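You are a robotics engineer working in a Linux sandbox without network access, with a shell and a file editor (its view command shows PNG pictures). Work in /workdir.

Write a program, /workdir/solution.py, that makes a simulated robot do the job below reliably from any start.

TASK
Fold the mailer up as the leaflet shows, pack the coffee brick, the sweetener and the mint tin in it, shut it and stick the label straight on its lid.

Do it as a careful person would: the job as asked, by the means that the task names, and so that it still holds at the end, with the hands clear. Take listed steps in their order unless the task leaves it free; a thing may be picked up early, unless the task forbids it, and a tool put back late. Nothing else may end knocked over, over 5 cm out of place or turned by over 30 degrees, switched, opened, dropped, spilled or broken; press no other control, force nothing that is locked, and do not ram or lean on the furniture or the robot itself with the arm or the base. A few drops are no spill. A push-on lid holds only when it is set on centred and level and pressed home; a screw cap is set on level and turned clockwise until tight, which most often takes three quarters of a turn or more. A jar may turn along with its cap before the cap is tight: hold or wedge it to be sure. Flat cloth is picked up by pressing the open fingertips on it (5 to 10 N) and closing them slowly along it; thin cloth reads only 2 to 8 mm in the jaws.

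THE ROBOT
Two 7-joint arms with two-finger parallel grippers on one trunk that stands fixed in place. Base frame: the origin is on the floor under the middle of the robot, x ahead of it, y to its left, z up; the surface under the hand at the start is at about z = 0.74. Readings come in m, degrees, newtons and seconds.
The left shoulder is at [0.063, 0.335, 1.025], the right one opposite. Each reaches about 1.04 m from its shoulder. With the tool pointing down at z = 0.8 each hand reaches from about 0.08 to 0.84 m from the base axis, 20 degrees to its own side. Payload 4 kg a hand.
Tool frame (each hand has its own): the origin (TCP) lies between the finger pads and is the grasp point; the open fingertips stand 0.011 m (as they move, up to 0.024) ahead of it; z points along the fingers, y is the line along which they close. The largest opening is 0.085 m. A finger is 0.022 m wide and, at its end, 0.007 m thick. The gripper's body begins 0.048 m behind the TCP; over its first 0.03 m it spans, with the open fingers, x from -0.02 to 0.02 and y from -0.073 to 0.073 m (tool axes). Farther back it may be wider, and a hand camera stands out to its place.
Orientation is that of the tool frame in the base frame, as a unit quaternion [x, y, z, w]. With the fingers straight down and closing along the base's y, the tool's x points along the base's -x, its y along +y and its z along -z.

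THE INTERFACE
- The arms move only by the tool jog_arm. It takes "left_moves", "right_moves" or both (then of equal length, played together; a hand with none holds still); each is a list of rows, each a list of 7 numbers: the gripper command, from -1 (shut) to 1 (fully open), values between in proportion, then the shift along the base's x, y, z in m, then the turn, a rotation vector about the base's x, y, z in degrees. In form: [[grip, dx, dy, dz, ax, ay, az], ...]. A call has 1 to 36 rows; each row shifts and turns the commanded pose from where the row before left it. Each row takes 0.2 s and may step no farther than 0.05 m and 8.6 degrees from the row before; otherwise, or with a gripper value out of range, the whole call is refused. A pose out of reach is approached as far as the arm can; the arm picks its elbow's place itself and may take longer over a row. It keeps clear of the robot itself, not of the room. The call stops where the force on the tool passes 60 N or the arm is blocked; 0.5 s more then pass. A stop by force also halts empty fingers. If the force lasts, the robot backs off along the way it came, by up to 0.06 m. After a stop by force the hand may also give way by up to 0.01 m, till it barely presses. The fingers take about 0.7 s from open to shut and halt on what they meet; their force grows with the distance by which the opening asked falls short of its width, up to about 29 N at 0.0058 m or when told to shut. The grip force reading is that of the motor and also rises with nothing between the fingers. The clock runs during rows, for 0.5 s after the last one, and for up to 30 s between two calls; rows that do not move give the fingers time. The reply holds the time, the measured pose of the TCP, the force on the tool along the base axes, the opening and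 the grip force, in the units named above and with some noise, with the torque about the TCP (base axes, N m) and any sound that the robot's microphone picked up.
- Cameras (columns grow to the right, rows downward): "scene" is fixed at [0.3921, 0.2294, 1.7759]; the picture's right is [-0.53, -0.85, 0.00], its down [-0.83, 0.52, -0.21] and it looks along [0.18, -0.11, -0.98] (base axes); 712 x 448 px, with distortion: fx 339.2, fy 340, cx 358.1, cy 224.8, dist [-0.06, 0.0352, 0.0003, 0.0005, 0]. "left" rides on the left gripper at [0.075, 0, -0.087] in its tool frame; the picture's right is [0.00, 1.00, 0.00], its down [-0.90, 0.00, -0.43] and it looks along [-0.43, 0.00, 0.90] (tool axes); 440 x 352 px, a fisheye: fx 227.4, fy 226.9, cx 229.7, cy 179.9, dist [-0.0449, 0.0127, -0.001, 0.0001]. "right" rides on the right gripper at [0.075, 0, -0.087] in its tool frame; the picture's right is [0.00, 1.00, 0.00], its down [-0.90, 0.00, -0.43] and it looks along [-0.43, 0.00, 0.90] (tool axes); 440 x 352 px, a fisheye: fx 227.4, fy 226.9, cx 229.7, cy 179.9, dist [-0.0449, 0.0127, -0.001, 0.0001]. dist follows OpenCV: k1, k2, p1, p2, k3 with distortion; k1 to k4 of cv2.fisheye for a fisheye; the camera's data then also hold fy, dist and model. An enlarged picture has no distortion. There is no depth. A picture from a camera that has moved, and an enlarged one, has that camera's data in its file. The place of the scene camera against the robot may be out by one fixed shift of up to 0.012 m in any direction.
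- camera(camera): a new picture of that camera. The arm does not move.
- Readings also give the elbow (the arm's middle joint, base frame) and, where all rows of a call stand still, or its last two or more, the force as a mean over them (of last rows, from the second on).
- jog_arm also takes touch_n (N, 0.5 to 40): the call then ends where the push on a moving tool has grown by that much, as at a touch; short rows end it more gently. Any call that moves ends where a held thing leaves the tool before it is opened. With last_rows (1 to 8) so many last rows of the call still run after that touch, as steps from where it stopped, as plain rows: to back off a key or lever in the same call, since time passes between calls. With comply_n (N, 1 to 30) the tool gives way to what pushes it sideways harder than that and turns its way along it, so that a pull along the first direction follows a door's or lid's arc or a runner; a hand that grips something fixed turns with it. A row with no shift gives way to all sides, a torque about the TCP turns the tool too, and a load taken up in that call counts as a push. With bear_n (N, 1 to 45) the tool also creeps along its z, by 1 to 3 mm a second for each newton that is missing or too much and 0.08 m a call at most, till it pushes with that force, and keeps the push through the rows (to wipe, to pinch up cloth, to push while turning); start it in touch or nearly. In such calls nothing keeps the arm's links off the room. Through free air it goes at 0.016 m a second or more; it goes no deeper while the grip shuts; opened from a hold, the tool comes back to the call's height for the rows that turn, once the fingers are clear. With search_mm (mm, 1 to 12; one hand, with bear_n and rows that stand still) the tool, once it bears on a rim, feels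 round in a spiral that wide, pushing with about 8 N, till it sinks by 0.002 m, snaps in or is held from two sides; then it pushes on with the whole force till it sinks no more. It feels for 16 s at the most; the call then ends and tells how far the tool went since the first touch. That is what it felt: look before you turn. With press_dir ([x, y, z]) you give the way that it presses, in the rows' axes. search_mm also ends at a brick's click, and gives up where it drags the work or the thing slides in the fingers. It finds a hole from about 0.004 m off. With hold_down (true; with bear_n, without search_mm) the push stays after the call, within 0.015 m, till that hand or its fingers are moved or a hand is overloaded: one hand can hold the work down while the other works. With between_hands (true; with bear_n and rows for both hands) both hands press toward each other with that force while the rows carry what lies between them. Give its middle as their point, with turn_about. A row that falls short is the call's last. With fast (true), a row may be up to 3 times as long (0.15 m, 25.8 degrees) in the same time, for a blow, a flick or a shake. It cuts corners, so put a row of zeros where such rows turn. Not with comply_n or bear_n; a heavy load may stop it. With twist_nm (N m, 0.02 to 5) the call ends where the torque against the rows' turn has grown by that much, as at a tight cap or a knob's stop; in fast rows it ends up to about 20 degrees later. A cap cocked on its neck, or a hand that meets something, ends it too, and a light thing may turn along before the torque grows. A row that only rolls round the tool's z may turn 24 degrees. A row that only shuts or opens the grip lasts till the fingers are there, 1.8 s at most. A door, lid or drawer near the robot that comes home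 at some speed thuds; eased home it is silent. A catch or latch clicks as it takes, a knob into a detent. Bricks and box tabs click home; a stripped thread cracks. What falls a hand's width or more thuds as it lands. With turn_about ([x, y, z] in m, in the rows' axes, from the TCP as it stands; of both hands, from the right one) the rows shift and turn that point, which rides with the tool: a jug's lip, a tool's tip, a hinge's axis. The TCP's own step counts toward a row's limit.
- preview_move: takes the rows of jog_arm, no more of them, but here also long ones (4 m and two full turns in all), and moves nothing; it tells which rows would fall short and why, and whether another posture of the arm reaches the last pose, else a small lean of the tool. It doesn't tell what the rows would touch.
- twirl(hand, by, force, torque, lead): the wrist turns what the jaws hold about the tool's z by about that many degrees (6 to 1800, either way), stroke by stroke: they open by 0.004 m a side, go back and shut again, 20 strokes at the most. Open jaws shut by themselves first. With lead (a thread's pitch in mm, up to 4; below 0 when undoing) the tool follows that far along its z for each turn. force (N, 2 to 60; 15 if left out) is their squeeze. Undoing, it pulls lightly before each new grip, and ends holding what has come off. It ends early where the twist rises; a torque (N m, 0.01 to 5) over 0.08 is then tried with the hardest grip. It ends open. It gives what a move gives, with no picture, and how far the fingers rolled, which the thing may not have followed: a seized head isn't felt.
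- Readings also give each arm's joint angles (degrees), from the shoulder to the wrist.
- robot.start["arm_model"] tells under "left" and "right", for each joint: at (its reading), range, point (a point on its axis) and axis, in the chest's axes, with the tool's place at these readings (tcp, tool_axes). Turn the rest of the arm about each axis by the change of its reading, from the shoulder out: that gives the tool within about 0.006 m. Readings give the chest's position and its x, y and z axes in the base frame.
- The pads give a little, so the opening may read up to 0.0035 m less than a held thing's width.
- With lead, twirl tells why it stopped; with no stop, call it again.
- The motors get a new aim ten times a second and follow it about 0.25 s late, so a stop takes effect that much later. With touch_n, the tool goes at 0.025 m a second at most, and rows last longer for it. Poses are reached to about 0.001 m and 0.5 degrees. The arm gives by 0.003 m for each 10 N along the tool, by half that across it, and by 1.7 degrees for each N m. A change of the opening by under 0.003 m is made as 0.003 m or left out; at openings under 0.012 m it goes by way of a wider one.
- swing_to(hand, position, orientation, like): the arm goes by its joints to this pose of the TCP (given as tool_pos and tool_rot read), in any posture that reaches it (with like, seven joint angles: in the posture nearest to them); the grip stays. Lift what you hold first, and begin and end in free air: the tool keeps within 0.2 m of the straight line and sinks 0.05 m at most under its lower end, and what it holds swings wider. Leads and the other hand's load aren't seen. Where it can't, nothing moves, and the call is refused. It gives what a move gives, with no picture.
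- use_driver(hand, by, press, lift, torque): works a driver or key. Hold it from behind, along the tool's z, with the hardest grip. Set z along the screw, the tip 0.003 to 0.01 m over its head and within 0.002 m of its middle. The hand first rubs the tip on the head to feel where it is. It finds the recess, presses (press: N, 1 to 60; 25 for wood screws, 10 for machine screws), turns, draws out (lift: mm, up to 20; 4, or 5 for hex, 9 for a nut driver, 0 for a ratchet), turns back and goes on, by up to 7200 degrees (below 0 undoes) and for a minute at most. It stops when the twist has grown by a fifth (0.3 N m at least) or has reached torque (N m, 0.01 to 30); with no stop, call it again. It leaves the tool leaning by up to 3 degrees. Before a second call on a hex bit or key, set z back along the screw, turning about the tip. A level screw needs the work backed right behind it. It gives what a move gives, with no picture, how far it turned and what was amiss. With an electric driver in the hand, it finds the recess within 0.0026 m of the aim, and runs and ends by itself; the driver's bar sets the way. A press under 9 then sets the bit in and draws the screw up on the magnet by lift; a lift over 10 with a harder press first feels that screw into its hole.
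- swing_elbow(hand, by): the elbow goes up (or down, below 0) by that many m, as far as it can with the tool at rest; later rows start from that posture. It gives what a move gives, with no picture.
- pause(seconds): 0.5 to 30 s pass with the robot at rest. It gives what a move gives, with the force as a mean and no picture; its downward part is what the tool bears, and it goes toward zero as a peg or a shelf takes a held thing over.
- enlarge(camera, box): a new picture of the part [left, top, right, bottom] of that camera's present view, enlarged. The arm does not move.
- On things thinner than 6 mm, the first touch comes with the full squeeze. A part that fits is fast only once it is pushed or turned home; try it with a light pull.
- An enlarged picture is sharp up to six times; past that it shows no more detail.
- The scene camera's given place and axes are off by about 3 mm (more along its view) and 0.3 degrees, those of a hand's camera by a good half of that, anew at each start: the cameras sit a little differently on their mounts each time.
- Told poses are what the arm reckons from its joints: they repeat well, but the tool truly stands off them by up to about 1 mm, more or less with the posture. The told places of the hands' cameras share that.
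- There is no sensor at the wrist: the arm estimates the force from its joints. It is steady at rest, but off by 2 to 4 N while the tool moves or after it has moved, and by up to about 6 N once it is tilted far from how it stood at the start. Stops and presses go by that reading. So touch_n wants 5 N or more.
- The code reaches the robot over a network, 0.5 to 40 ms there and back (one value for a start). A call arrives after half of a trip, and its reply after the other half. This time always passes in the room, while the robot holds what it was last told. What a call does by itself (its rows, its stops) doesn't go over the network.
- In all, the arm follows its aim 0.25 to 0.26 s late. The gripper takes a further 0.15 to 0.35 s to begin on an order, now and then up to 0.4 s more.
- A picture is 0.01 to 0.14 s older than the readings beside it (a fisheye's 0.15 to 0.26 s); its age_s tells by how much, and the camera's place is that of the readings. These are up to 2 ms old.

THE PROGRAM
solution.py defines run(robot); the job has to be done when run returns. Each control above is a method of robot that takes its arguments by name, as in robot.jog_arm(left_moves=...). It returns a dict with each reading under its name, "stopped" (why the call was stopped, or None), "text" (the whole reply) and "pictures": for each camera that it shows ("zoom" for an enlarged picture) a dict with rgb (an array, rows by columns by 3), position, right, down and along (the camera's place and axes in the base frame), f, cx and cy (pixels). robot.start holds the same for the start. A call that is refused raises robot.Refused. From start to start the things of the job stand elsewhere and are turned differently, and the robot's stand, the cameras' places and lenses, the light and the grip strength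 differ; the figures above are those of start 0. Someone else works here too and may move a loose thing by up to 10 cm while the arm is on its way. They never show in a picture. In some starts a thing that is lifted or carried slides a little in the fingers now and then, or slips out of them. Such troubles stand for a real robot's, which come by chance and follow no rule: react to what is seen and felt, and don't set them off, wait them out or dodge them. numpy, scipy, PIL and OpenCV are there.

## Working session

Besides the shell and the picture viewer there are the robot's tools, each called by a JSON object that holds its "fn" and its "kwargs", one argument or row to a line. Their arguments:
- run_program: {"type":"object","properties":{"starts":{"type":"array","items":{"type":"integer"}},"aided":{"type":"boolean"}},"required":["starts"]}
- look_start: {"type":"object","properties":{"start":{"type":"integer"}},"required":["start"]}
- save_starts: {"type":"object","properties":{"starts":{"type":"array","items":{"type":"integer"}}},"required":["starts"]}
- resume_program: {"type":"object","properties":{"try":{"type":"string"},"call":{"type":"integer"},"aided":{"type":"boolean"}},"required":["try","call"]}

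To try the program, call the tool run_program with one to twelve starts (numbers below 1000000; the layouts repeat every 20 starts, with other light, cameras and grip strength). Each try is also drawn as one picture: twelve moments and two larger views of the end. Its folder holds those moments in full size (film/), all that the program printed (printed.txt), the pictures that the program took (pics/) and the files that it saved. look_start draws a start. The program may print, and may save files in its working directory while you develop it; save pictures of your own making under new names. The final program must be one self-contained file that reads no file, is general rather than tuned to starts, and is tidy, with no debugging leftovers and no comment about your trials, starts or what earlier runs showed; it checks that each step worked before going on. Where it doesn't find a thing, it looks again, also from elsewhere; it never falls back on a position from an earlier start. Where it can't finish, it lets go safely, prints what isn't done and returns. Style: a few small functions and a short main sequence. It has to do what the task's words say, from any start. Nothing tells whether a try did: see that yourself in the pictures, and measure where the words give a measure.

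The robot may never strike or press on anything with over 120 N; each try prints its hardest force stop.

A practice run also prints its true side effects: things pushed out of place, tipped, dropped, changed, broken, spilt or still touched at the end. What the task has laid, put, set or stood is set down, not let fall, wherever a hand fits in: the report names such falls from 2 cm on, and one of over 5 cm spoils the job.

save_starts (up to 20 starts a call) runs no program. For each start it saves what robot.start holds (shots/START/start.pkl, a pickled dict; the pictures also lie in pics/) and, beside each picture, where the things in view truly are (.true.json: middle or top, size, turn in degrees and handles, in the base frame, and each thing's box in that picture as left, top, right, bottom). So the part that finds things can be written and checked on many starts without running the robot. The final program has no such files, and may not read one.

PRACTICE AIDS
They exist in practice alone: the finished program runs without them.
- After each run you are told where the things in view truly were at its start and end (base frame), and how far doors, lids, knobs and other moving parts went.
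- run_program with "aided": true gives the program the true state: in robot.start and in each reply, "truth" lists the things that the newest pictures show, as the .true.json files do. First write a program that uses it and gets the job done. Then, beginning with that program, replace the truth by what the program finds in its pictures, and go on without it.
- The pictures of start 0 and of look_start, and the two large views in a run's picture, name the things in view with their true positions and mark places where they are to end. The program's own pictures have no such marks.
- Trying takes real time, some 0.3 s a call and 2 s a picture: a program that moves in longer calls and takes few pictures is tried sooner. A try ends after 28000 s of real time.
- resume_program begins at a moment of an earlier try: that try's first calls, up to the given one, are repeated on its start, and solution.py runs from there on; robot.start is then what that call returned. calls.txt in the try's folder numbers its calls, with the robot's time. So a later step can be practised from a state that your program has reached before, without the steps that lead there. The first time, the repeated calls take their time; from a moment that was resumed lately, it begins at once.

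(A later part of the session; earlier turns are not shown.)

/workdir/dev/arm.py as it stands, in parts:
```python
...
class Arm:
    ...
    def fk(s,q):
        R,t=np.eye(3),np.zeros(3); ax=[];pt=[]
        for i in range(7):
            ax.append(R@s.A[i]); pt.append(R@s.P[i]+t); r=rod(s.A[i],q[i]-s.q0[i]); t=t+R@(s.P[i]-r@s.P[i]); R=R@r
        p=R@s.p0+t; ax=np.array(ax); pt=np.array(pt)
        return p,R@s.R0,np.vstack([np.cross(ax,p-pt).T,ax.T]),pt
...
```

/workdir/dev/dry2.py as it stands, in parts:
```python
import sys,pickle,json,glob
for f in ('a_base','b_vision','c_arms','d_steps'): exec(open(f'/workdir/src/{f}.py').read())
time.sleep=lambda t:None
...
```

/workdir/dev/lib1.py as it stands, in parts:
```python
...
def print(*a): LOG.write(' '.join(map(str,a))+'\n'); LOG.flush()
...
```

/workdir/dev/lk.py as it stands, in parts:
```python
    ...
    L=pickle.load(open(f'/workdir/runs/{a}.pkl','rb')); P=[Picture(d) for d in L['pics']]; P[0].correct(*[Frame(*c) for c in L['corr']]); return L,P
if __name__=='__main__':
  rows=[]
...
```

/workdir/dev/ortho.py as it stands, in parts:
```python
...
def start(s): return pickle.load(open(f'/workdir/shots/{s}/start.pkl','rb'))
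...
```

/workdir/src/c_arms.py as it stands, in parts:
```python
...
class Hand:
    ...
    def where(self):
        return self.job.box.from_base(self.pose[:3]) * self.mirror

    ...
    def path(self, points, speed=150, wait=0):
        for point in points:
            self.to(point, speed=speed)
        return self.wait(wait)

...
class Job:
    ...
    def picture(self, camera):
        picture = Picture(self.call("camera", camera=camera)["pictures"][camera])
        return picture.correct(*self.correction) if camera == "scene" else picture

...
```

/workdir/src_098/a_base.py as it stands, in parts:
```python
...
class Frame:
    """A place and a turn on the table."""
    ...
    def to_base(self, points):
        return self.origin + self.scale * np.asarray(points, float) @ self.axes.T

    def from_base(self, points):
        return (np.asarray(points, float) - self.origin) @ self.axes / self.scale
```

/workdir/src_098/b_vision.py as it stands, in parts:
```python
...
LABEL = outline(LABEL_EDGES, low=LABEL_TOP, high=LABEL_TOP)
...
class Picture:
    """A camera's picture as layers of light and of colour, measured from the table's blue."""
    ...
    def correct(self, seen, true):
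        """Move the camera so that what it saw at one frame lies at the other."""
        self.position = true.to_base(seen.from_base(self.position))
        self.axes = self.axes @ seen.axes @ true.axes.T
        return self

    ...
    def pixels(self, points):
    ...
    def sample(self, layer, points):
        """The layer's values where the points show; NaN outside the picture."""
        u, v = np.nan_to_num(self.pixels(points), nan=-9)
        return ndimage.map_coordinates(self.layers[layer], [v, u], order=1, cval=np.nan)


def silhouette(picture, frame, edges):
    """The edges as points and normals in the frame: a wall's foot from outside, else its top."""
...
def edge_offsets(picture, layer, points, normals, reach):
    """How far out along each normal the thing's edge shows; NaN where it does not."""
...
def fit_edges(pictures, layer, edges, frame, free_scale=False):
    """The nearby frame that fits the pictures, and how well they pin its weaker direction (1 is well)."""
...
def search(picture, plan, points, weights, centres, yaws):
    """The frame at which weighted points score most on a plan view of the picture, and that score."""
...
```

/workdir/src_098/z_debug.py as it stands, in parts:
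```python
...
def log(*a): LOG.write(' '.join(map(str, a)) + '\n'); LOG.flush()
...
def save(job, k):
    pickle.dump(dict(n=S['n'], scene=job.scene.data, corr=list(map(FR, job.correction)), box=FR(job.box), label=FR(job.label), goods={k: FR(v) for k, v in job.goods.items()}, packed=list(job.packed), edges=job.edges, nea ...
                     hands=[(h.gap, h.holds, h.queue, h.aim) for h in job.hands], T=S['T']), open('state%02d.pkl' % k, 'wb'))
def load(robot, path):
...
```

View /tmp/a.png

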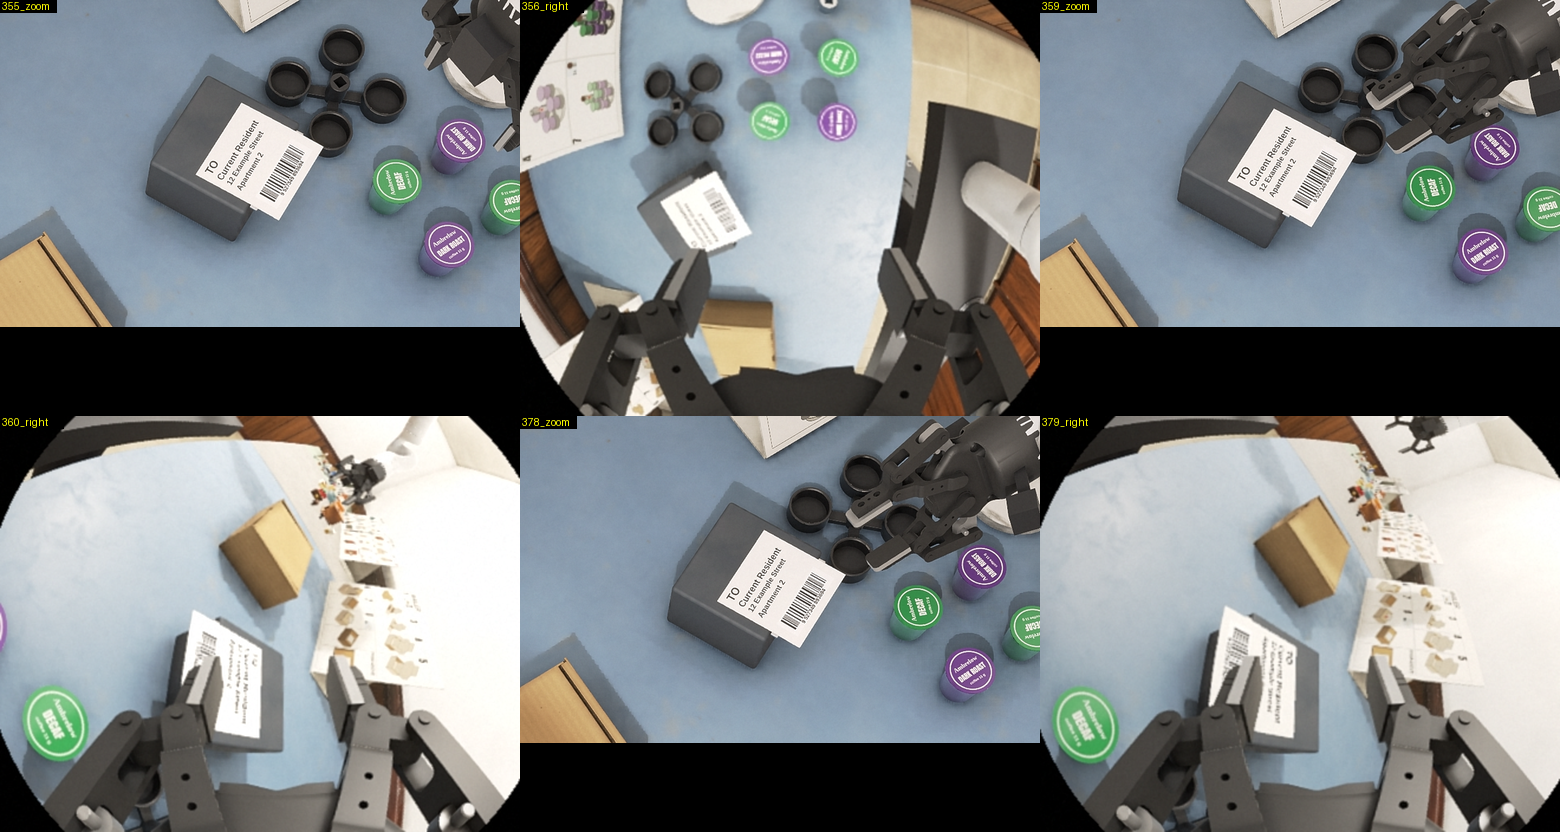

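```bash
cd /workdir; cat > dev/lab.py <<'EOF'
import sys,pickle,json,glob
for f in ('a_base','b_vision'): exec(open(f'/workdir/src/{f}.py').read())
from PIL import Image
def pic(run,name):
    d=json.load(open(f'/workdir/runs/{run}/pics/{name}.json')); d['rgb']=np.array(Image.open(f'/workdir/runs/{run}/pics/{name}.png').convert('RGB')); p=Picture(d)
    if 'zoom' in name or 'scene' in name: p.correct(*[Frame(*c) for c in pickle.load(open(f'/workdir/runs/{run}/state99.pkl','rb'))['corr']])
    return p
def over(p,fr,reach=14):
    im=np.array(p.data['rgb']).copy(); pt,n=silhouette(p,fr,LABEL); o=edge_offsets(p,'light',fr.to_base(pt),n@fr.axes.T,reach)
    u,v=p.pixels(fr.to_base(pt)); u2,v2=p.pixels(fr.to_base(pt+np.nan_to_num(o)[:,None]*n)); c=(int(np.nanmean(u)),int(np.nanmean(v))); k=3
    im=cv2.resize(im,None,fx=k,fy=k)
    for a,b,e,f,g in zip(u,v,u2,v2,o):
        cv2.circle(im,(int((a+.5)*k),int((b+.5)*k)),2,(255,0,0),-1)
        if np.isfinite(g): cv2.circle(im,(int((e+.5)*k),int((f+.5)*k)),2,(0,200,0),-1)
    im=np.pad(im,((300,300),(300,300),(0,0))); return im[c[1]*k:c[1]*k+600,c[0]*k:c[0]*k+600]
if __name__=='__main__':
    run=sys.argv[1]; fr=Frame(*map(float,sys.argv[2].split(','))); ims=[]
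    for n in sys.argv[3:]:
        p=pic(run,n); f,q=fit_edges([p],'light',LABEL,fr); print(n,'%.1f %.1f %.1f q=%.2f'%(f.x,f.y,f.yaw,q),p.data.get('age_s')); ims.append(over(p,fr))
    while len(ims)%3: ims.append(ims[0]*0)
    Image.fromarray(np.vstack([np.hstack(ims[i:i+3]) for i in range(0,len(ims),3)])).resize((1500,500*len(ims)//3)).save('/tmp/a.png')
EOF
python3 dev/lab.py 099_start113 518,-301,-65 355_zoom 356_right 359_zoom 360_right 378_zoom 379_right; head -8 runs/099_start113/log.txt | cut -c1-150
```

```text
355_zoom 524.0 -296.5 -64.6 q=0.93 0.053
356_right 515.7 -302.0 -65.5 q=0.60 0.201
359_zoom 523.9 -296.4 -64.7 q=0.97 0.072
360_right 522.8 -294.5 -64.8 q=0.50 0.177
378_zoom 522.2 -295.9 -65.3 q=0.97 0.053
379_right 516.2 -296.7 -65.6 q=0.50 0.201
== 0 survey  #0 t=0
    . #1 t=9 l 380,400,271 e-0,-0,1 F2,1,-1 o0.0 j15,6,26,103,-3,71,-78 | r 382,402,269 e2,2,-1 F-0,1,0 o0.0 j30,7,44,103,-5,72,-75
  look1 #5 t=9 371,146,-121 mailer: 371,146,-121 q=1.20 
  good coffee brick 301,380 coffee brick: 301,380,145
  good sweetener 620,343 sweetener: 620,343,9
  good mint tin 601,265 mint tin: 601,265,0
  near 224 far 740 label label: 512,-290,-65
== 1 slide_blank  #5 t=9
```

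View /tmp/a.png

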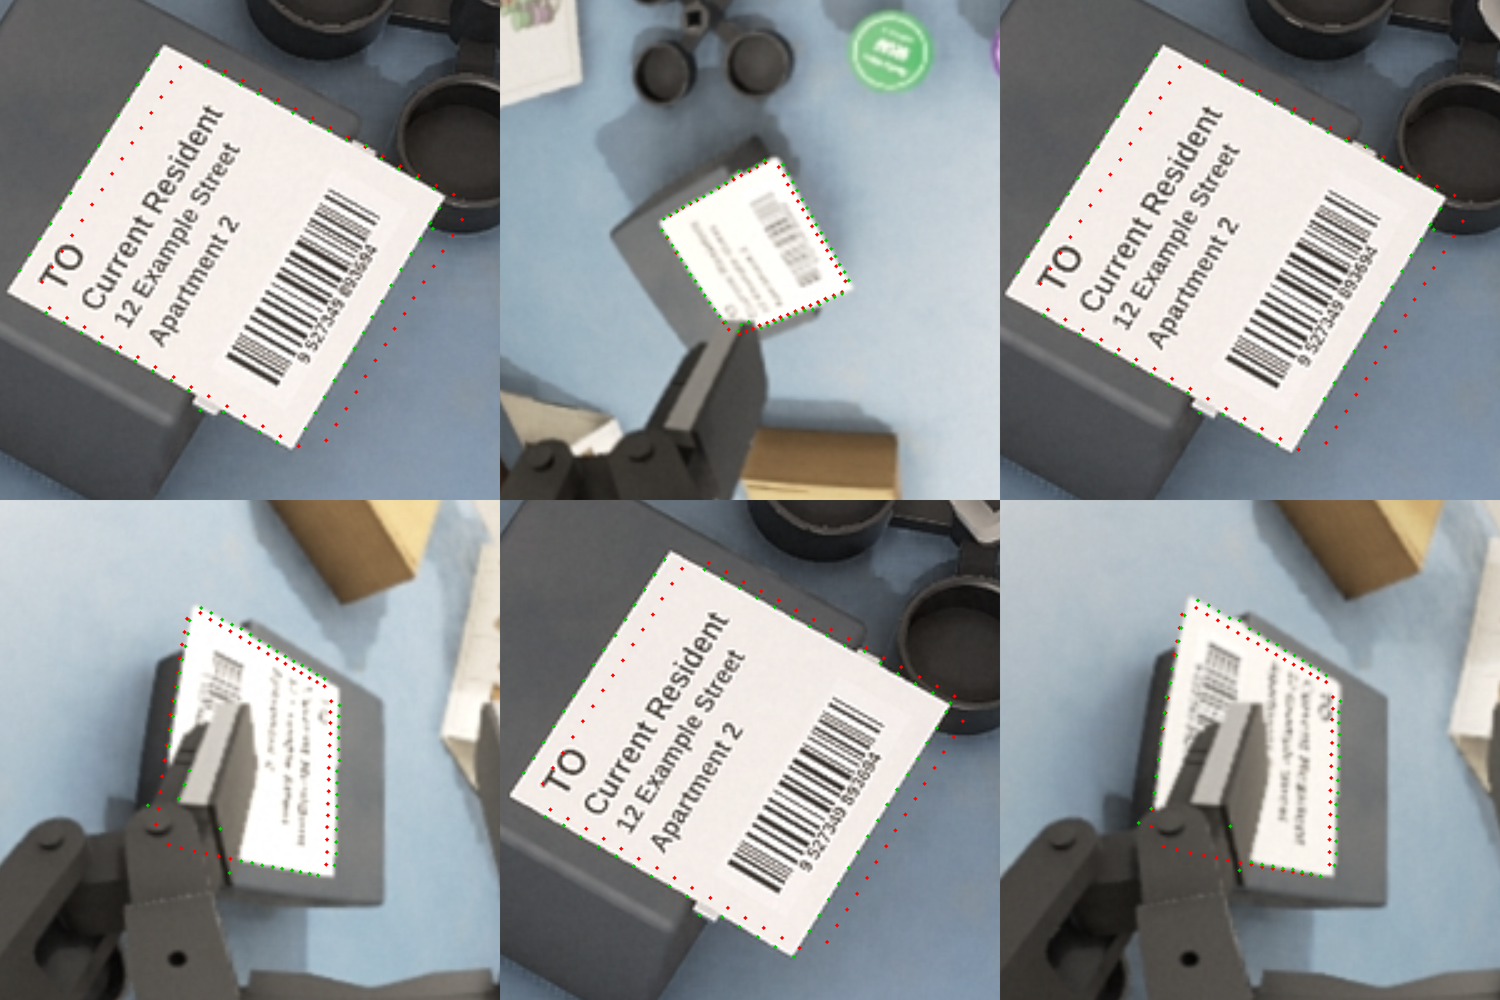

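```bash
cd /workdir; export OMP_NUM_THREADS=1 OPENBLAS_NUM_THREADS=1; cat > dev/lab2.py <<'EOF'
import sys,os,re
sys.argv=sys.argv[:1]; __name__='x'; exec(open('/workdir/dev/lab.py').read())
def truth(s):
    for f in glob.glob(f'/workdir/shots/{s%20}/pics/*.true.json'):
        j=json.load(open(f))
        for t in (j if isinstance(j,list) else j['things']):
            if t['name']=='label': return Frame(t['centre'][0]*1000,t['centre'][1]*1000,t['yaw'])
def pairs(run):
    names=sorted((os.path.basename(f)[:-4] for f in glob.glob(f'/workdir/runs/{run}/pics/*.png')),key=lambda n:int(n.split('_')[0]))
    return [(a,b) for a,b in zip(names,names[1:]) if 'zoom' in a and 'right' in b][:2]
RUNS=[os.path.basename(r) for r in sorted(glob.glob('/workdir/runs/09[89]_start*')) if '104' not in r]
def e(f,q,T):
    x,y,_=T.from_base(f.origin); return '%5.1f %5.1f %4.1f q%.1f'%(x,y,f.yaw-T.yaw,q)
if not os.environ.get('LIB'):
  for run in RUNS:
    T=truth(int(run[-3:])); (z1,r1),(z2,r2)=pairs(run); P=[pic(run,n) for n in (z1,r1,r2)]
    cal=re.search('calib True (.*) mailer',open(f'/workdir/runs/{run}/log.txt').read()).group(1)
    print(run[-3:],*['|'+e(*fit_edges(p,'light',LABEL,T),T) for p in (P[:1],P[1:2],P[2:],P[1:])],cal)
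EOF
python3 dev/lab2.py
```

```text
100 | -1.5   0.8  0.7 q0.9 |  0.7  -0.7 -0.6 q0.7 |  1.5  -0.2  0.4 q0.8 |  1.6  -0.3  0.4 q1.4 -7,3 -0.14 0.9988
101 | -1.0   1.1  0.5 q1.0 |  1.0   0.6 -0.6 q0.5 | -2.4   1.3  0.4 q0.5 | -1.6   1.0  0.2 q1.0 4,-3 -0.34 1.0000
102 | -1.2   1.5 -0.3 q0.9 | -0.4   0.8 -0.1 q0.8 | -1.6  -1.2  0.6 q0.7 | -1.5  -0.7  0.1 q1.0 -0,-9 0.06 1.0003
103 | -0.6   0.7 -0.3 q0.9 |  3.5  -1.5 -0.1 q0.9 | -2.4   1.5  0.3 q0.5 |  2.8  -1.0  0.3 q0.7 2,-8 0.28 1.0011
105 | -0.1   2.2  0.2 q0.9 |  1.0   1.6  0.4 q0.7 |  0.5  -2.0 -0.1 q0.8 |  0.6  -0.4 -0.1 q1.0 -10,-6 -0.04 1.0060
106 |  3.8  -1.5 -0.2 q0.9 | -1.1   3.0 -1.7 q0.5 | -2.1   2.7  1.2 q0.5 | -2.2   2.6  1.2 q1.0 0,-2 0.69 0.9976
107 | -0.8   0.5 -0.3 q0.9 | -1.1  -2.1  0.6 q0.5 | -2.4   3.1  0.1 q0.5 | -1.7   2.4 -0.2 q1.0 -9,-7 -0.05 1.0037
108 | -1.2   1.3  0.5 q0.6 |  0.7   1.1  0.5 q0.9 | -3.1   1.3  0.4 q0.5 | -0.3   1.2  0.8 q1.2 -4,-5 -0.09 1.0005
109 |  1.0  -2.3 -0.4 q0.6 | -2.3   4.1 -0.6 q0.5 | -1.7  -0.1  0.1 q0.5 | -1.5   3.0 -0.3 q0.5 -1,-15 0.35 1.0051
110 | -1.2   1.3  0.2 q1.0 | -0.4   2.3  1.5 q0.6 |  0.3  -1.1  1.0 q0.6 |  0.5  -0.2  0.6 q1.0 -0,1 0.32 0.9937
111 | -1.1  -2.9 -0.8 q0.9 |  0.5  -0.8 -0.5 q1.0 | -4.0   4.3 -0.0 q0.5 | -0.3  -0.7 -0.5 q1.2 10,-1 0.35 1.0075
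112 | -1.8  -1.1  0.6 q0.9 |  0.1  -4.3  1.4 q0.6 | -1.5   4.6  1.0 q0.6 | -0.4  -4.4  1.2 q0.6 -4,4 -0.19 1.0012
113 | -2.5   7.8  0.3 q0.9 | -1.0  -2.1 -0.6 q0.6 | -4.8   7.5  0.0 q0.5 | -1.8   0.7 -1.9 q0.9 -6,7 -0.60 0.9965
114 | -2.8   0.6 -0.6 q0.9 |  2.4  -1.9 -1.0 q0.5 | -3.5   1.1 -0.3 q0.6 |  1.8  -1.5 -1.1 q0.9 5,3 -0.04 1.0032
115 |  0.7  -1.4  0.4 q0.9 |  0.9  -2.1  0.9 q0.8 |  0.0  -0.5  0.8 q0.8 |  0.4  -1.1  0.6 q1.5 -4,5 0.24 1.0042
116 | -3.9   2.1  0.8 q0.9 | -4.2   3.1  2.4 q0.6 |  0.6   1.6  0.8 q0.6 | -0.2   1.3  0.5 q1.1 2,5 -0.76 0.9972
117 | -2.7  -1.8  0.1 q1.0 |  1.0  -0.9  0.6 q0.8 | -4.4   5.1  0.6 q0.5 | -0.8  -0.2  0.2 q0.8 -4,-1 -0.02 1.0070
118 | -0.1  -2.3  0.1 q0.5 | -0.7  -1.9  0.4 q0.9 | -3.7   6.4  0.5 q0.5 | -1.1  -1.7  0.6 q1.0 4,1 -0.12 1.0089
119 |  0.0   1.0 -0.1 q0.2 | -0.5   0.7  0.1 q0.9 | -1.6   1.2 -0.0 q0.5 | -1.0   1.2 -0.2 q1.5 -1,-11 0.15 1.0078
120 | -0.3   1.1  0.6 q0.9 |  5.1  -2.0  0.0 q0.8 | -3.6   1.5  0.9 q0.7 |  5.6  -1.3 -1.1 q1.0 -4,7 -0.00 1.0003
121 | -1.3  -3.4  0.2 q0.9 |  1.4  -2.7  0.2 q0.5 | -5.5   6.2  0.8 q0.5 | -0.7  -2.0 -0.2 q0.8 -8,2 0.13 1.0014
124 | -2.2  -0.2  0.2 q1.0 |  2.1   1.0 -0.1 q0.8 | -3.9   1.5  0.3 q0.5 |  0.5   1.4  0.5 q0.9 13,11 -0.20 1.0074
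129 | -0.4  -3.0 -0.3 q0.6 | -1.4   1.2  0.3 q0.5 | -0.5  -0.8  0.2 q0.5 | -0.9   0.5  0.6 q1.0 6,4 0.10 1.0022
```

```bash
cd /workdir; export OMP_NUM_THREADS=1 OPENBLAS_NUM_THREADS=1; cat > dev/lab3.py <<'EOF'
import os; os.environ['LIB']='1'; exec(open('/workdir/dev/lab2.py').read())
D=[]
for run in RUNS:
    T=truth(int(run[-3:])); (z1,r1),(z2,r2)=pairs(run); D.append((run,T,[pic(run,n) for n in (z1,r1,z2,r2)]))
K=0
def edge_offsets(picture, layer, points, normals, reach):
    steps = np.arange(-reach - 4, reach + 4.1, 0.5)
    profile = picture.sample(layer, points[:, None] + steps[:, None] * normals[:, None])
    slope = np.nan_to_num(ndimage.gaussian_filter1d(np.exp(K*profile) if K else profile, 2.0, order=1, mode="nearest"))
    best, rows = 8 + slope[:, 8:-8].argmin(1), np.arange(len(points))
    inner, outer = profile[rows, best - 8], profile[rows, best + 8]
    found = inner - outer > 0.15
    return np.where(found & (np.abs(steps[best]) < reach), steps[best], np.nan)
for K in (0,1,2.2,4,7):
    o=''
    for name,ix in (('zoom',[0]),('park',[1]),('close',[3]),('z+c',[2,3]),('p+c',[1,3]),('all',[1,2,3])):
        E=[]
        for run,T,P in D:
            f,q=fit_edges([P[i] for i in ix],'light',LABEL,Frame(T.x+2,T.y-2,T.yaw+.5)); E.append((*T.from_base(f.origin)[:2],f.yaw-T.yaw,q))
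        E=np.array(E); o+='\n  %-5s x %4.1f+-%.1f y %4.1f+-%.1f (%4.1f..%4.1f) yaw %4.1f+-%.1f qmin %.2f'%(name,E[:,0].mean(),E[:,0].std(),E[:,1].mean(),E[:,1].std(),E[:,1].min(),E[:,1].max(),E[:,2].mean(),E[:,2].std(),E[:,3].min())
    print('K',K,o)
EOF
python3 dev/lab3.py
```

```text
K 0 
  zoom  x -0.9+-1.5 y  0.1+-2.4 (-3.4.. 7.8) yaw  0.1+-0.5 qmin 0.23
  park  x  0.4+-1.9 y  0.0+-2.1 (-4.6.. 4.3) yaw  0.2+-0.8 qmin 0.47
  close x -2.2+-1.9 y  2.0+-2.6 (-2.0.. 7.6) yaw  0.4+-0.4 qmin 0.50
  z+c   x -1.0+-1.5 y  0.1+-2.3 (-3.4.. 7.8) yaw  0.1+-0.5 qmin 0.93
  p+c   x -0.1+-1.7 y  0.0+-1.6 (-3.9.. 3.1) yaw  0.1+-0.7 qmin 0.53
  all   x -1.0+-1.3 y  0.2+-2.2 (-3.2.. 7.8) yaw  0.1+-0.5 qmin 1.17
K 1 
  zoom  x -0.9+-1.5 y  0.1+-2.4 (-3.3.. 7.9) yaw  0.1+-0.4 qmin 0.23
  park  x  0.3+-1.9 y -0.2+-2.5 (-5.5.. 4.2) yaw  0.3+-0.5 qmin 0.50
  close x -1.7+-1.8 y  1.1+-2.5 (-2.6.. 6.8) yaw  0.3+-0.4 qmin 0.50
  z+c   x -1.0+-1.6 y  0.1+-2.3 (-3.4.. 7.6) yaw  0.1+-0.4 qmin 0.93
  p+c   x  0.3+-1.6 y -0.4+-2.1 (-5.5.. 4.3) yaw  0.2+-0.5 qmin 0.57
  all   x -1.0+-1.1 y  0.2+-2.2 (-3.7.. 7.6) yaw  0.2+-0.7 qmin 1.03
K 2.2 
  zoom  x -0.9+-1.5 y  0.1+-2.4 (-3.4.. 7.9) yaw  0.0+-0.5 qmin 0.23
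  park  x  0.1+-2.0 y -0.1+-2.6 (-5.2.. 4.2) yaw  0.2+-0.4 qmin 0.83
  close x -1.4+-1.7 y  0.4+-2.4 (-3.1.. 6.1) yaw  0.2+-0.4 qmin 0.50
  z+c   x -1.0+-1.6 y -0.0+-2.3 (-3.4.. 7.6) yaw  0.0+-0.4 qmin 0.97
  p+c   x  0.1+-2.0 y -0.1+-2.3 (-5.2.. 4.2) yaw  0.2+-0.5 qmin 0.83
  all   x -1.1+-1.1 y  0.0+-2.2 (-4.3.. 7.6) yaw  0.2+-0.5 qmin 1.00
K 4 
  zoom  x -0.9+-1.6 y  0.1+-2.3 (-3.5.. 7.7) yaw  0.1+-0.4 qmin 0.23
  park  x  0.1+-2.0 y -0.1+-2.5 (-4.9.. 4.2) yaw  0.2+-0.5 qmin 0.60
  close x -1.2+-1.6 y  0.1+-2.3 (-3.6.. 5.3) yaw  0.1+-0.4 qmin 0.50
  z+c   x -1.0+-1.5 y -0.1+-2.3 (-3.5.. 7.6) yaw  0.1+-0.4 qmin 0.97
  p+c   x -0.1+-1.9 y  0.3+-2.2 (-4.8.. 4.2) yaw  0.2+-0.4 qmin 0.50
  all   x -1.0+-1.1 y -0.1+-2.2 (-3.8.. 7.6) yaw  0.2+-0.4 qmin 1.07
K 7 
  zoom  x -0.8+-1.6 y  0.1+-2.4 (-3.4.. 7.9) yaw  0.1+-0.4 qmin 0.23
  park  x -0.1+-1.8 y  0.2+-2.2 (-3.6.. 4.2) yaw  0.2+-0.5 qmin 0.50
  close x -0.9+-1.7 y -0.3+-2.2 (-4.0.. 4.4) yaw -0.0+-0.4 qmin 0.50
  z+c   x -1.0+-1.5 y -0.1+-2.3 (-3.5.. 7.5) yaw  0.1+-0.4 qmin 1.00
  p+c   x -0.4+-1.7 y  0.5+-1.8 (-2.1.. 4.1) yaw  0.2+-0.5 qmin 0.50
  all   x -1.1+-1.1 y -0.1+-2.2 (-3.4.. 7.2) yaw  0.2+-0.4 qmin 1.07
```

```bash
cd /workdir; export OMP_NUM_THREADS=1 OPENBLAS_NUM_THREADS=1; cat dev/arm.py; cat > /tmp/t.py <<'EOF'
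import sys,pickle,numpy as np
sys.path.insert(0,'/workdir/dev'); from arm import Arm
st=pickle.load(open('/workdir/shots/14/start.pkl','rb')); A=Arm(st['arm_model']['right']); print(np.degrees(A.lim).round().tolist())
def chk(n,a,b):
    P=np.array([A.fk(np.radians(q))[0] for q in np.linspace(a,b,21)]); P=P*(1000 if abs(P).max()<5 else 1); d=P[-1]-P[0]; d/=np.linalg.norm(d); r=P-P[0]; r-=np.outer(r@d,d)
    print(n,'sink %.0f dev %.0f'%(min(P[0,2],P[-1,2])-P[:,2].min(),np.linalg.norm(r,axis=1).max()),P[0].round(),P[-1].round())
L=(8,37,-4,133,-126,60,-132)
chk('114',(-32,68,14,50,-68,108,-175),L); chk('107',(-36,63,0,61,-54,102,-170),L); chk('park',(-30,8,-24,102,3,72,-85),L); chk('108',(-42,54,9,82,-48,104,-151),L)
chk('park-take114',(19,6,31,103,-3,72,-77),(-39,66,2,58,-58,102,-166));chk('park-take106',(19,6,31,103,-3,72,-77),(8,45,22,142,-148,83,-131));chk('park-take100',(19,6,31,103,-3,72,-77),(-22,46,-6,121,-120,60,-130))
EOF
python3 /tmp/t.py; sed -n '/== 13/,/BLOCKED/p' runs/098_start109/log.txt | cut -c1-260
```

```text
# a joint-level model of one arm: FK from arm_model, least-norm IK
import numpy as np
from scipy.spatial.transform import Rotation as Ro
def rod(a,t):
    K=np.array([[0,-a[2],a[1]],[a[2],0,-a[0]],[-a[1],a[0],0]]); return np.eye(3)+np.sin(t)*K+(1-np.cos(t))*K@K
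class Arm:
    def __init__(s,m,chest=(0,0,1.025)):
        s.q0=np.radians(m['at']); s.q=s.q0.copy(); s.lim=np.radians(m['range']); s.P=np.array(m['point'])+chest
        s.A=np.array(m['axis']); s.A/=np.linalg.norm(s.A,axis=1)[:,None]; s.p0=np.array(m['tcp'])+chest; s.R0=Ro.from_matrix(np.array(m['tool_axes']).T).as_matrix()
    def fk(s,q):
        R,t=np.eye(3),np.zeros(3); ax=[];pt=[]
        for i in range(7):
            ax.append(R@s.A[i]); pt.append(R@s.P[i]+t); r=rod(s.A[i],q[i]-s.q0[i]); t=t+R@(s.P[i]-r@s.P[i]); R=R@r
        p=R@s.p0+t; ax=np.array(ax); pt=np.array(pt)
        return p,R@s.R0,np.vstack([np.cross(ax,p-pt).T,ax.T]),pt
    def solve(s,p,R,q,iters=6,lam=0.01,w=0.3,like=None,k=0.):
        for _ in range(iters):
            a,b,J,_p=s.fk(q); M=R@b.T; v=np.array([M[2,1]-M[1,2],M[0,2]-M[2,0],M[1,0]-M[0,1]])/2; n=np.linalg.norm(v); v=v*np.arctan2(n,(np.trace(M)-1)/2)/max(n,1e-12)
            e=np.r_[p-a,w*v]; J=J*np.array([1,1,1,w,w,w])[:,None]
            if np.linalg.norm(e)<2e-4 and not k: break
            for _ in range(2):
                H=J.T@np.linalg.inv(J@J.T+lam**2*np.eye(6)); d=H@e
                if k: d=d+(np.eye(7)-H@J)@(like-q)*k
                out=(q+d<s.lim[:,0])|(q+d>s.lim[:,1])
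                if not out.any(): break
                J=J*~out
            q=np.clip(q+d/max(1,abs(d).max()/.25),*s.lim.T)
        return q,np.linalg.norm(e[:3])*1000,np.degrees(np.linalg.norm(e[3:])/w)
[[-175.0, 175.0], [-126.0, 126.0], [-175.0, 175.0], [2.0, 145.0], [-175.0, 175.0], [-117.0, 117.0], [-175.0, 175.0]]
114 sink 0 dev 148 [ 641. -448.  925.] [497. -18. 937.]
107 sink 0 dev 123 [ 595. -415.  929.] [497. -18. 937.]
park sink 0 dev 110 [ 395. -380. 1029.] [497. -18. 937.]
108 sink 0 dev 110 [ 464. -452.  933.] [497. -18. 937.]
park-take114 sink 0 dev 61 [ 398. -382. 1036.] [ 609. -456.  915.]
park-take106 sink 0 dev 227 [ 398. -382. 1036.] [ 594. -263.  917.]
park-take100 sink 0 dev 149 [ 398. -382. 1036.] [ 647. -264.  911.]
== 13 place_for_side left #143 t=298
  good coffee brick 359,245 coffee brick: 359,245,23
  good sweetener None sweetener: None
  good mint tin 665,227 mint tin: 665,227,160
    . #145 t=304 l 446,-72,269 e-0,-0,-1 F-1,1,0 o0.0 j0,6,10,103,-1,72,-80 | r 45,-68,136 e0,0,-4 F-1,0,-0 o60.3 j-7,37,-60,105,-143,-60,21
    . #147 t=309 r 314,-71,270 e0,-1,-0 F-1,1,0 o60.3 j-37,8,-33,102,-175,-72,93
  look19 #148 t=309 471,-67,-90 mailer: 471,-67,-90 q=0.66 
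  BLOCKED it found no way there; nothing moved l 446,-72,269 e-1,-0,-1 F-1,0,-1 o0.0 j0,6,10,102,-1,72,-80 | r 314,-71,270 e0,-1,-0 F-1,1,0 o60.3 j-37,8,-33,102,-175,-72,93
== 13 place_for_side left #163 t=333
  good coffee brick 360,247 coffee brick: 360,247,20
  good sweetener 534,233 sweetener: 534,233,0
  good mint tin 665,227 mint tin: 665,227,169
    . #165 t=338 l 446,-72,270 e0,1,0 F-0,1,0 o0.0 j-30,8,-25,102,4,72,-85 | r 46,-67,141 e1,1,1 F-1,0,-0 o60.3 j9,26,-32,106,17,53,-139
  look21 #168 t=338 470,-70,-90 mailer: 470,-70,-90 q=0.89 
    . #169 t=342 r 45,-67,36 e0,0,1 F-1,1,1 o2.9 j14,37,-25,113,26,36,-146
    . #170 t=346 r 45,-66,131 e-0,0,1 F-1,1,-1 o60.3 j2,25,-33,111,18,49,-134
== 14 fold_ears left #170 t=346
    . #171 t=348 l 231,-29,130 e1,1,0 F-1,-0,0 o0.0 j9,30,-30,101,18,53,-136 | r 55,-5,115 e-0,-0,1 F-2,2,1 o0.0 j-35,42,-51,110,1,36,-97
  look22 #176 t=352 470,-115,-90 mailer: 470,-115,-90 q=1.00 
    . #177 t=354 r 26,-5,14 e1,0,0 F-2,2,1 o0.0 j-8,45,-15,114,-47,29,-50
    . #178 t=355 r 25,-7,8 e-1,0,15 F1,-2,35 o0.0 j-9,46,-16,115,-48,27,-48
    . #179 t=356 r 25,-7,8 e-3,3,14 F-3,2,32 o0.0 j-9,46,-16,115,-48,27,-47
    . #182 t=379 l 201,-0,131 e1,-0,1 F-1,-1,1 o0.0 j26,32,-7,93,4,55,-124
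  look23 #185 t=379 470,-115,-90 mailer: 470,-115,-90 q=1.00 
  sees True 0.2 0.1 0.1 | 0.2 0.2 0.2 | 1.0 1.0 1.0 |
  sees True 0.0 0.9 0.2 | 0.0 -0.0 0.0 | 1.0 1.0 1.0 |
== 15 square_walls left #185 t=379
    . #187 t=392 l 251,-20,180 e1,0,0 F1,1,1 o0.0 j3,21,-14,105,-14,51,-97
== 16 crease_inner_wall left #187 t=392
    . #188 t=393 l 263,-7,110 e-0,1,0 F-1,1,0 o0.0 j19,30,-7,102,4,49,-117
  look24 #191 t=393 471,-116,-91 mailer: 471,-116,-91 q=1.11 
    . #192 t=396 l 259,-7,1 e7,1,2 F11,-1,6 o0.0 j22,42,-4,105,5,33,-119
    . #193 t=401 l 243,-7,47 e8,1,-0 F7,2,3 o0.0 j24,38,-4,102,4,40,-120
    . #194 t=407 l 230,-20,110 e-5,-0,0 F-2,-1,-1 o0.0 j26,30,-3,100,2,49,-120
  look25 #197 t=407 471,-117,-91 mailer: 471,-117,-91 q=1.00 
  sees True 0.0 0.1 0.1 0.1 | 0.0 0.0 0.0 0.0 | 1.0 1.0 1.0 1.0 |
== 17 raise_outer_wall left #197 t=407
    . #198 t=408 l 231,-17,110 e-1,1,-0 F-1,1,0 o0.0 j26,31,-4,99,2,50,-119
    . #199 t=411 l 194,-17,0 e8,1,1 F13,0,8 o0.0 j32,44,-2,100,3,37,-124
    . #200 t=416 l 176,-17,47 e8,1,-1 F7,0,4 o0.0 j33,40,-2,97,2,44,-125
    . #201 t=420 l 226,-18,120 e-4,-0,-0 F-0,1,-0 o0.0 j27,30,-2,98,1,52,-119
  sees True 1.3 1.3 1.4 1.4 | 0.1 0.1 0.0 -0.1 | 1.0 1.0 1.0 1.0 |
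== 18 roll_inner_wall left #204 t=420
    . #206 t=436 l 102,1,13 e3,1,8 F8,-1,16 o9.1 j70,47,31,106,-16,18,-35
    . #207 t=439 l 102,2,10 e3,2,5 F12,-8,45 o9.6 j70,47,31,106,-17,18,-35
   TEXT #208 heard: click, click
    . #208 t=442 l 99,2,8 e-3,-0,-2 F11,-8,43 o14.3 j68,46,29,106,-17,16,-34
    . #209 t=443 l 99,2,9 e-1,2,-16 F5,3,10 o30.4 j68,46,29,107,-17,16,-34
== 19 pack coffee brick #209 t=443
    . #210 t=448 l 281,-43,143 e1,-3,-7 F-1,-0,1 o80.1 j63,32,58,106,-31,60,-81 | r 264,-65,271 e-0,0,1 F-1,0,0 o0.0 j-3,6,7,102,-1,72,-80
  look26 #214 t=450 474,-117,-90 mailer: 474,-117,-90 q=1.39 
  good coffee brick 356,242 coffee brick: 356,242,22
  good sweetener 534,232 sweetener: 534,232,-1
  good mint tin 665,227 mint tin: 665,227,160
    . #217 t=455 l 358,-119,129 e-1,-0,-1 F-1,-1,0 o80.1 j23,18,15,118,-11,52,-23
  good coffee brick 356,242 coffee brick: 356,242,23
    . #219 t=460 l 358,-119,49 e-1,-0,1 F-0,-1,-1 o48.4 j20,28,12,124,-17,37,-18
    . #220 t=466 l 263,-1,48 e-2,-1,0 F-1,1,-1 o48.4 j4,38,-33,112,45,36,113
    . #221 t=469 l -36,1,52 e-2,-1,-0 F-1,0,-0 o48.4 j38,57,-33,67,40,62,104
    . #222 t=470 l -36,1,25 e-2,-1,-0 F1,-0,2 o48.4 j38,59,-32,68,41,59,102
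    . #223 t=472 l -37,1,10 e-3,-1,0 F-0,-0,1 o48.4 j39,60,-31,68,42,57,102
    . #224 t=474 l -38,-34,115 e-2,-1,0 F-1,1,-2 o54.3 j40,51,-35,68,38,67,102
    . #225 t=481 l 22,-49,115 e-3,-1,0 F-0,-0,-2 o70.5 j63,44,26,77,-20,64,-125
  look27 #229 t=482 474,-119,-89 mailer: 474,-119,-89 q=1.79 
  sight #229 coffee brick -32,-8
== 20 pack sweetener #229 t=482
    . #230 t=485 l 281,-40,149 e1,-0,-1 F-0,0,-1 o80.3 j39,22,20,106,-10,53,-105 | r 260,-76,271 e-0,1,1 F1,0,1 o0.0 j-3,6,7,102,-1,72,-80
  look28 #233 t=485 474,-118,-90 mailer: 474,-118,-90 q=1.32 
  good sweetener 534,235 sweetener: 534,235,0
  good mint tin 665,227 mint tin: 665,227,160
    . #236 t=491 l 353,60,129 e-1,0,-1 F-1,-1,0 o80.3 j17,22,2,117,12,20,-25
  good sweetener 534,235 sweetener: 534,235,0
    . #238 t=496 l 353,59,47 e-0,-0,-1 F-2,1,0 o45.2 j20,32,8,122,14,5,-28
    . #239 t=497 l 265,0,48 e-0,0,-0 F1,1,-1 o45.2 j47,32,20,126,7,5,-38
    . #240 t=500 l 32,3,51 e-0,1,-1 F-1,2,0 o45.2 j69,45,23,93,3,30,-56
    . #241 t=501 l 32,2,25 e-0,0,-0 F-2,-1,1 o45.2 j69,48,23,94,2,27,-57
    . #242 t=503 l 11,3,9 e-0,1,-1 F0,-0,0 o45.2 j69,51,22,90,1,28,-58
    . #243 t=505 l 11,-32,115 e1,1,-0 F-1,1,-0 o51.2 j75,39,25,91,4,40,-59
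    . #244 t=509 l 25,-47,114 e-0,1,-1 F-2,1,2 o70.5 j68,46,36,77,-27,66,-120
  look29 #248 t=510 474,-119,-89 mailer: 474,-119,-89 q=1.75 
  sight #248 sweetener 12,4
== 21 pack mint tin #248 t=510
    . #249 t=513 l 279,-40,149 e-1,-0,-1 F-2,0,1 o80.3 j40,23,22,106,-11,53,-104 | r 261,-76,271 e0,0,1 F-1,0,-0 o0.0 j-3,6,7,102,-1,72,-80
  look30 #252 t=513 474,-118,-90 mailer: 474,-118,-90 q=1.43 
  good mint tin 665,225 mint tin: 665,225,162
    . #255 t=516 l 344,190,130 e-0,0,0 F0,-0,-0 o80.3 j19,49,21,61,-16,72,-90
  good mint tin 662,227 mint tin: 662,227,44
    . #258 t=522 l 345,186,48 e-1,-1,0 F-0,-2,-1 o51.2 j13,53,7,67,-7,60,-95
    . #259 t=525 l 265,0,48 e-0,0,0 F-1,-0,0 o51.2 j28,36,7,104,-6,40,-108
    . #260 t=527 l 65,-4,51 e-0,-0,-1 F-0,1,-0 o51.2 j47,47,8,80,-7,53,-128
    . #261 t=528 l 65,-4,25 e-0,0,-0 F1,-1,0 o51.2 j47,49,8,81,-7,50,-127
    . #262 t=530 l 46,-4,10 e-1,0,0 F-1,0,2 o51.2 j49,52,8,78,-8,50,-129
    . #263 t=533 l 46,-39,114 e0,-0,-1 F-2,-1,1 o55.9 j52,41,8,79,-6,60,-132
    . #264 t=534 l 25,-48,115 e-0,-0,-0 F-0,2,-0 o69.9 j54,42,8,76,-6,62,-135
  look31 #267 t=534 473,-119,-89 mailer: 473,-119,-89 q=1.79 
  sight #267 mint tin 48,-4
== 22 place_for_lid  #267 t=534
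    . #268 t=538 l 500,-68,269 e1,-1,-1 F-3,1,-1 o69.9 j13,6,24,103,-3,71,-78 | r 45,-68,140 e0,-0,0 F1,1,0 o60.3 j22,20,-4,111,2,49,-116
  look32 #271 t=538 474,-121,-89 mailer: 474,-121,-89 q=0.93 
    . #272 t=542 r 46,-67,35 e1,0,0 F-0,1,1 o2.9 j22,33,-4,117,4,30,-118
    . #273 t=546 r 46,-67,131 e1,-0,1 F0,1,0 o60.3 j38,34,-2,90,1,57,-130
== 23 fold_flap  #273 t=546
    . #274 t=549 l 230,-1,289 e0,-1,-1 F-1,1,-0 o60.1 j22,20,19,81,-6,80,-92 | r 133,-14,142 e0,1,1 F-1,3,3 o60.3 j-10,33,-24,104,-28,43,-80
  look33 #277 t=549 512,31,-90 mailer: 512,31,-90 q=2.14 
    . #278 t=550 r 104,-15,69 e1,0,1 F-2,2,2 o60.3 j-6,42,-25,106,-29,31,-77
    . #279 t=552 r 102,-14,64 e-2,3,17 F0,1,33 o61.6 j-7,44,-26,106,-30,30,-75
    . #280 t=553 r 102,-14,63 e2,3,17 F6,-0,34 o64.7 j-7,44,-26,106,-30,30,-75
    . #282 t=563 l 229,-0,270 e-1,-0,-0 F-1,-1,1 o60.1 j23,21,21,84,-8,76,-91
  look34 #285 t=563 512,32,-91 mailer: 512,32,-91 q=2.00 
== 24 fold_wing left #285 t=563
    . #286 t=570 l 239,38,199 e-1,-2,-1 F-0,2,1 o0.0 j-43,50,-37,82,-25,72,116
    . #289 t=582 l 221,-20,191 e1,-0,1 F0,1,-2 o0.0 j-20,32,10,112,-61,71,144
  look35 #292 t=582 511,33,-90 mailer: 511,33,-90 q=2.25 
  sees True 0.0 0.0 0.0 | 0.1 0.1 0.0 | 1.2 0.2 0.1 |
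== 25 fold_wing right #292 t=582
   STOP #293 stopped in row 4 (right hand): the held thing left the tool; the commanded pose is now the measured one
    . #294 t=591 l 133,-15,142 e0,0,0 F-0,2,0 o60.1 j22,34,35,105,-56,68,-47 | r 240,40,201 e0,0,1 F-2,4,4 o0.0 j-52,65,-75,89,10,57,82
  look36 #299 t=595 510,35,-90 mailer: 510,35,-90 q=2.00 
    . #300 t=596 l 103,-15,68 e0,0,0 F-1,1,-1 o60.1 j18,40,24,108,-62,56,-42
    . #301 t=598 l 104,-14,63 e0,3,16 F2,-2,29 o61.6 j17,41,23,109,-64,56,-40
    . #302 t=600 l 104,-15,63 e3,4,17 F7,-1,32 o63.2 j17,41,23,109,-64,55,-39
    . #304 t=610 r 220,-20,191 e0,0,1 F-2,4,3 o0.0 j-7,29,14,119,-70,67,144
  look37 #307 t=610 511,34,-90 mailer: 511,34,-90 q=1.93 
  sees True 0.1 0.1 0.0 | 1.0 0.4 0.2 | 0.1 -0.0 -0.0 |
== 26 shut_lid  #307 t=610
    . #308 t=617 r 231,-0,271 e1,-0,1 F-1,0,0 o84.0 j47,27,49,81,-21,81,-88
    . #311 t=633 r 0,-36,116 e0,-1,1 F-1,1,0 o84.0 j44,48,14,67,-16,76,-119
   STOP #312 stopped in row 5 (left hand): the held thing left the tool; the commanded pose is now the measured one
    . #313 t=636 l 190,-20,171 e0,-0,1 F-1,2,-0 o60.1 j0,35,25,103,-56,79,-37 | r 230,-20,200 e-0,-0,-0 F-2,0,-0 o84.0 j30,24,18,93,-8,64,-100
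  look38 #316 t=636 509,31,-91 mailer: 509,31,-91 q=0.61 
  FAILED
    . #317 t=639 l 192,-21,290 e-0,-0,0 F-0,1,-0 o69.9 j1,25,26,94,-50,90,-52
    . #318 t=641 r 227,-15,291 e-0,0,1 F-2,0,0 o84.0 j30,20,19,82,-6,80,-102
    . #319 t=643 l 345,-116,270 e-1,-0,-0 F-0,1,-0 o69.9 j19,6,31,104,-4,71,-77
   swing #320 t=646 -31,8,-26,102,3,72,-85
    . #321 t=649 r 413,-100,270 e-1,1,0 F0,1,0 o84.0 j15,6,26,103,-3,72,-78
   swing #322 t=653 -30,7,-24,102,3,71,-85
  look39 #325 t=653 509,32,-91 mailer: 509,32,-91 q=0.93 
== 26 shut_lid  #325 t=653
    . #326 t=656 l 135,-15,141 e2,0,-0 F-1,2,1 o60.1 j-26,36,-36,103,-16,46,-82 | r 229,-0,271 e-1,-0,1 F-1,2,-1 o84.0 j-3,25,-30,81,13,78,-119
  look40 #330 t=657 509,32,-91 mailer: 509,32,-91 q=1.14 
    . #331 t=660 l 103,-15,68 e0,-0,0 F1,1,1 o60.1 j-10,41,-19,107,-33,38,-65
    . #332 t=661 l 104,-15,63 e0,2,16 F4,-1,32 o62.4 j-12,42,-20,107,-34,37,-63
    . #333 t=663 l 104,-15,63 e3,3,17 F8,-2,35 o61.6 j-12,42,-20,107,-34,36,-63
    . #335 t=677 r -1,-34,115 e-1,1,0 F-1,1,1 o81.9 j23,51,-30,66,16,75,-141
   STOP #336 stopped in row 5 (left hand): the held thing left the tool; the commanded pose is now the measured one
    . #337 t=680 l 190,-20,170 e-0,0,0 F-1,3,0 o60.1 j-29,36,-19,101,-37,62,-53 | r 231,-20,200 e1,0,0 F-1,2,-0 o81.9 j-5,26,-32,93,15,65,-122
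  look41 #340 t=680 507,31,-91 mailer: 507,31,-91 q=1.50 
== 27 place_for_label  #340 t=680
== 28 take_label  #340 t=680
    . #341 t=682 r 413,-99,270 e-0,-0,0 F-1,1,1 o81.9 j-33,8,-27,102,4,71,-86
  label True label: 652,-333,-128 q=0.63
    . #344 t=684 r 413,-99,270 e-0,-0,-0 F-1,1,0 o52.0 j-32,8,-27,102,4,72,-86
   swing #345 t=692 -17,44,11,141,-132,80,-121
  label True label: 647,-330,-128 q=1.17
    . #348 t=694 r 364,108,87 e-0,-1,-0 F-1,3,-1 o52.0 j-18,59,10,136,-135,87,-116
    . #349 t=697 r 364,109,99 e0,-0,1 F-1,5,-1 o0.5 j-17,57,11,136,-135,86,-117
    . #350 t=698 r 367,112,181 e0,-1,1 F-2,4,-2 o0.5 j-18,38,11,135,-127,69,-135
== 29 lay_label  #350 t=698
    . #351 t=700 l 150,29,170 e-0,-1,-0 F-1,-0,-0 o0.0 j-10,33,-13,92,-26,59,-76
   swing #352 t=702 8,36,-6,134,-130,60,-130
  look42 #355 t=702 507,32,-91 mailer: 507,32,-91 q=1.02 
    . #356 t=704 r 28,-26,89 e-0,0,0 F-3,5,2 o0.5 j10,57,-3,137,-135,76,-112
    . #357 t=707 l 25,29,76 e0,-0,5 F1,-3,11 o0.0 j3,43,-16,95,-28,40,-82
    . #358 t=711 r 28,-2,211 e0,-0,-0 F-1,4,1 o12.0 j6,33,-7,134,-127,57,-133
== 30 press_label  #358 t=711
    . #359 t=718 l 25,29,100 e0,-0,0 F-0,0,-1 o0.0 j34,42,7,80,-5,59,-115 | r 414,-98,270 e-0,0,-0 F-0,-0,-0 o12.0 j-3,6,6,102,-0,71,-81
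    . #361 t=733 l 347,-115,270 e1,-1,0 F-1,-1,1 o57.2 j6,6,17,103,-2,71,-79
  look43 #364 t=733 508,31,-91 mailer: 508,31,-91 q=1.11 
END t=733
```

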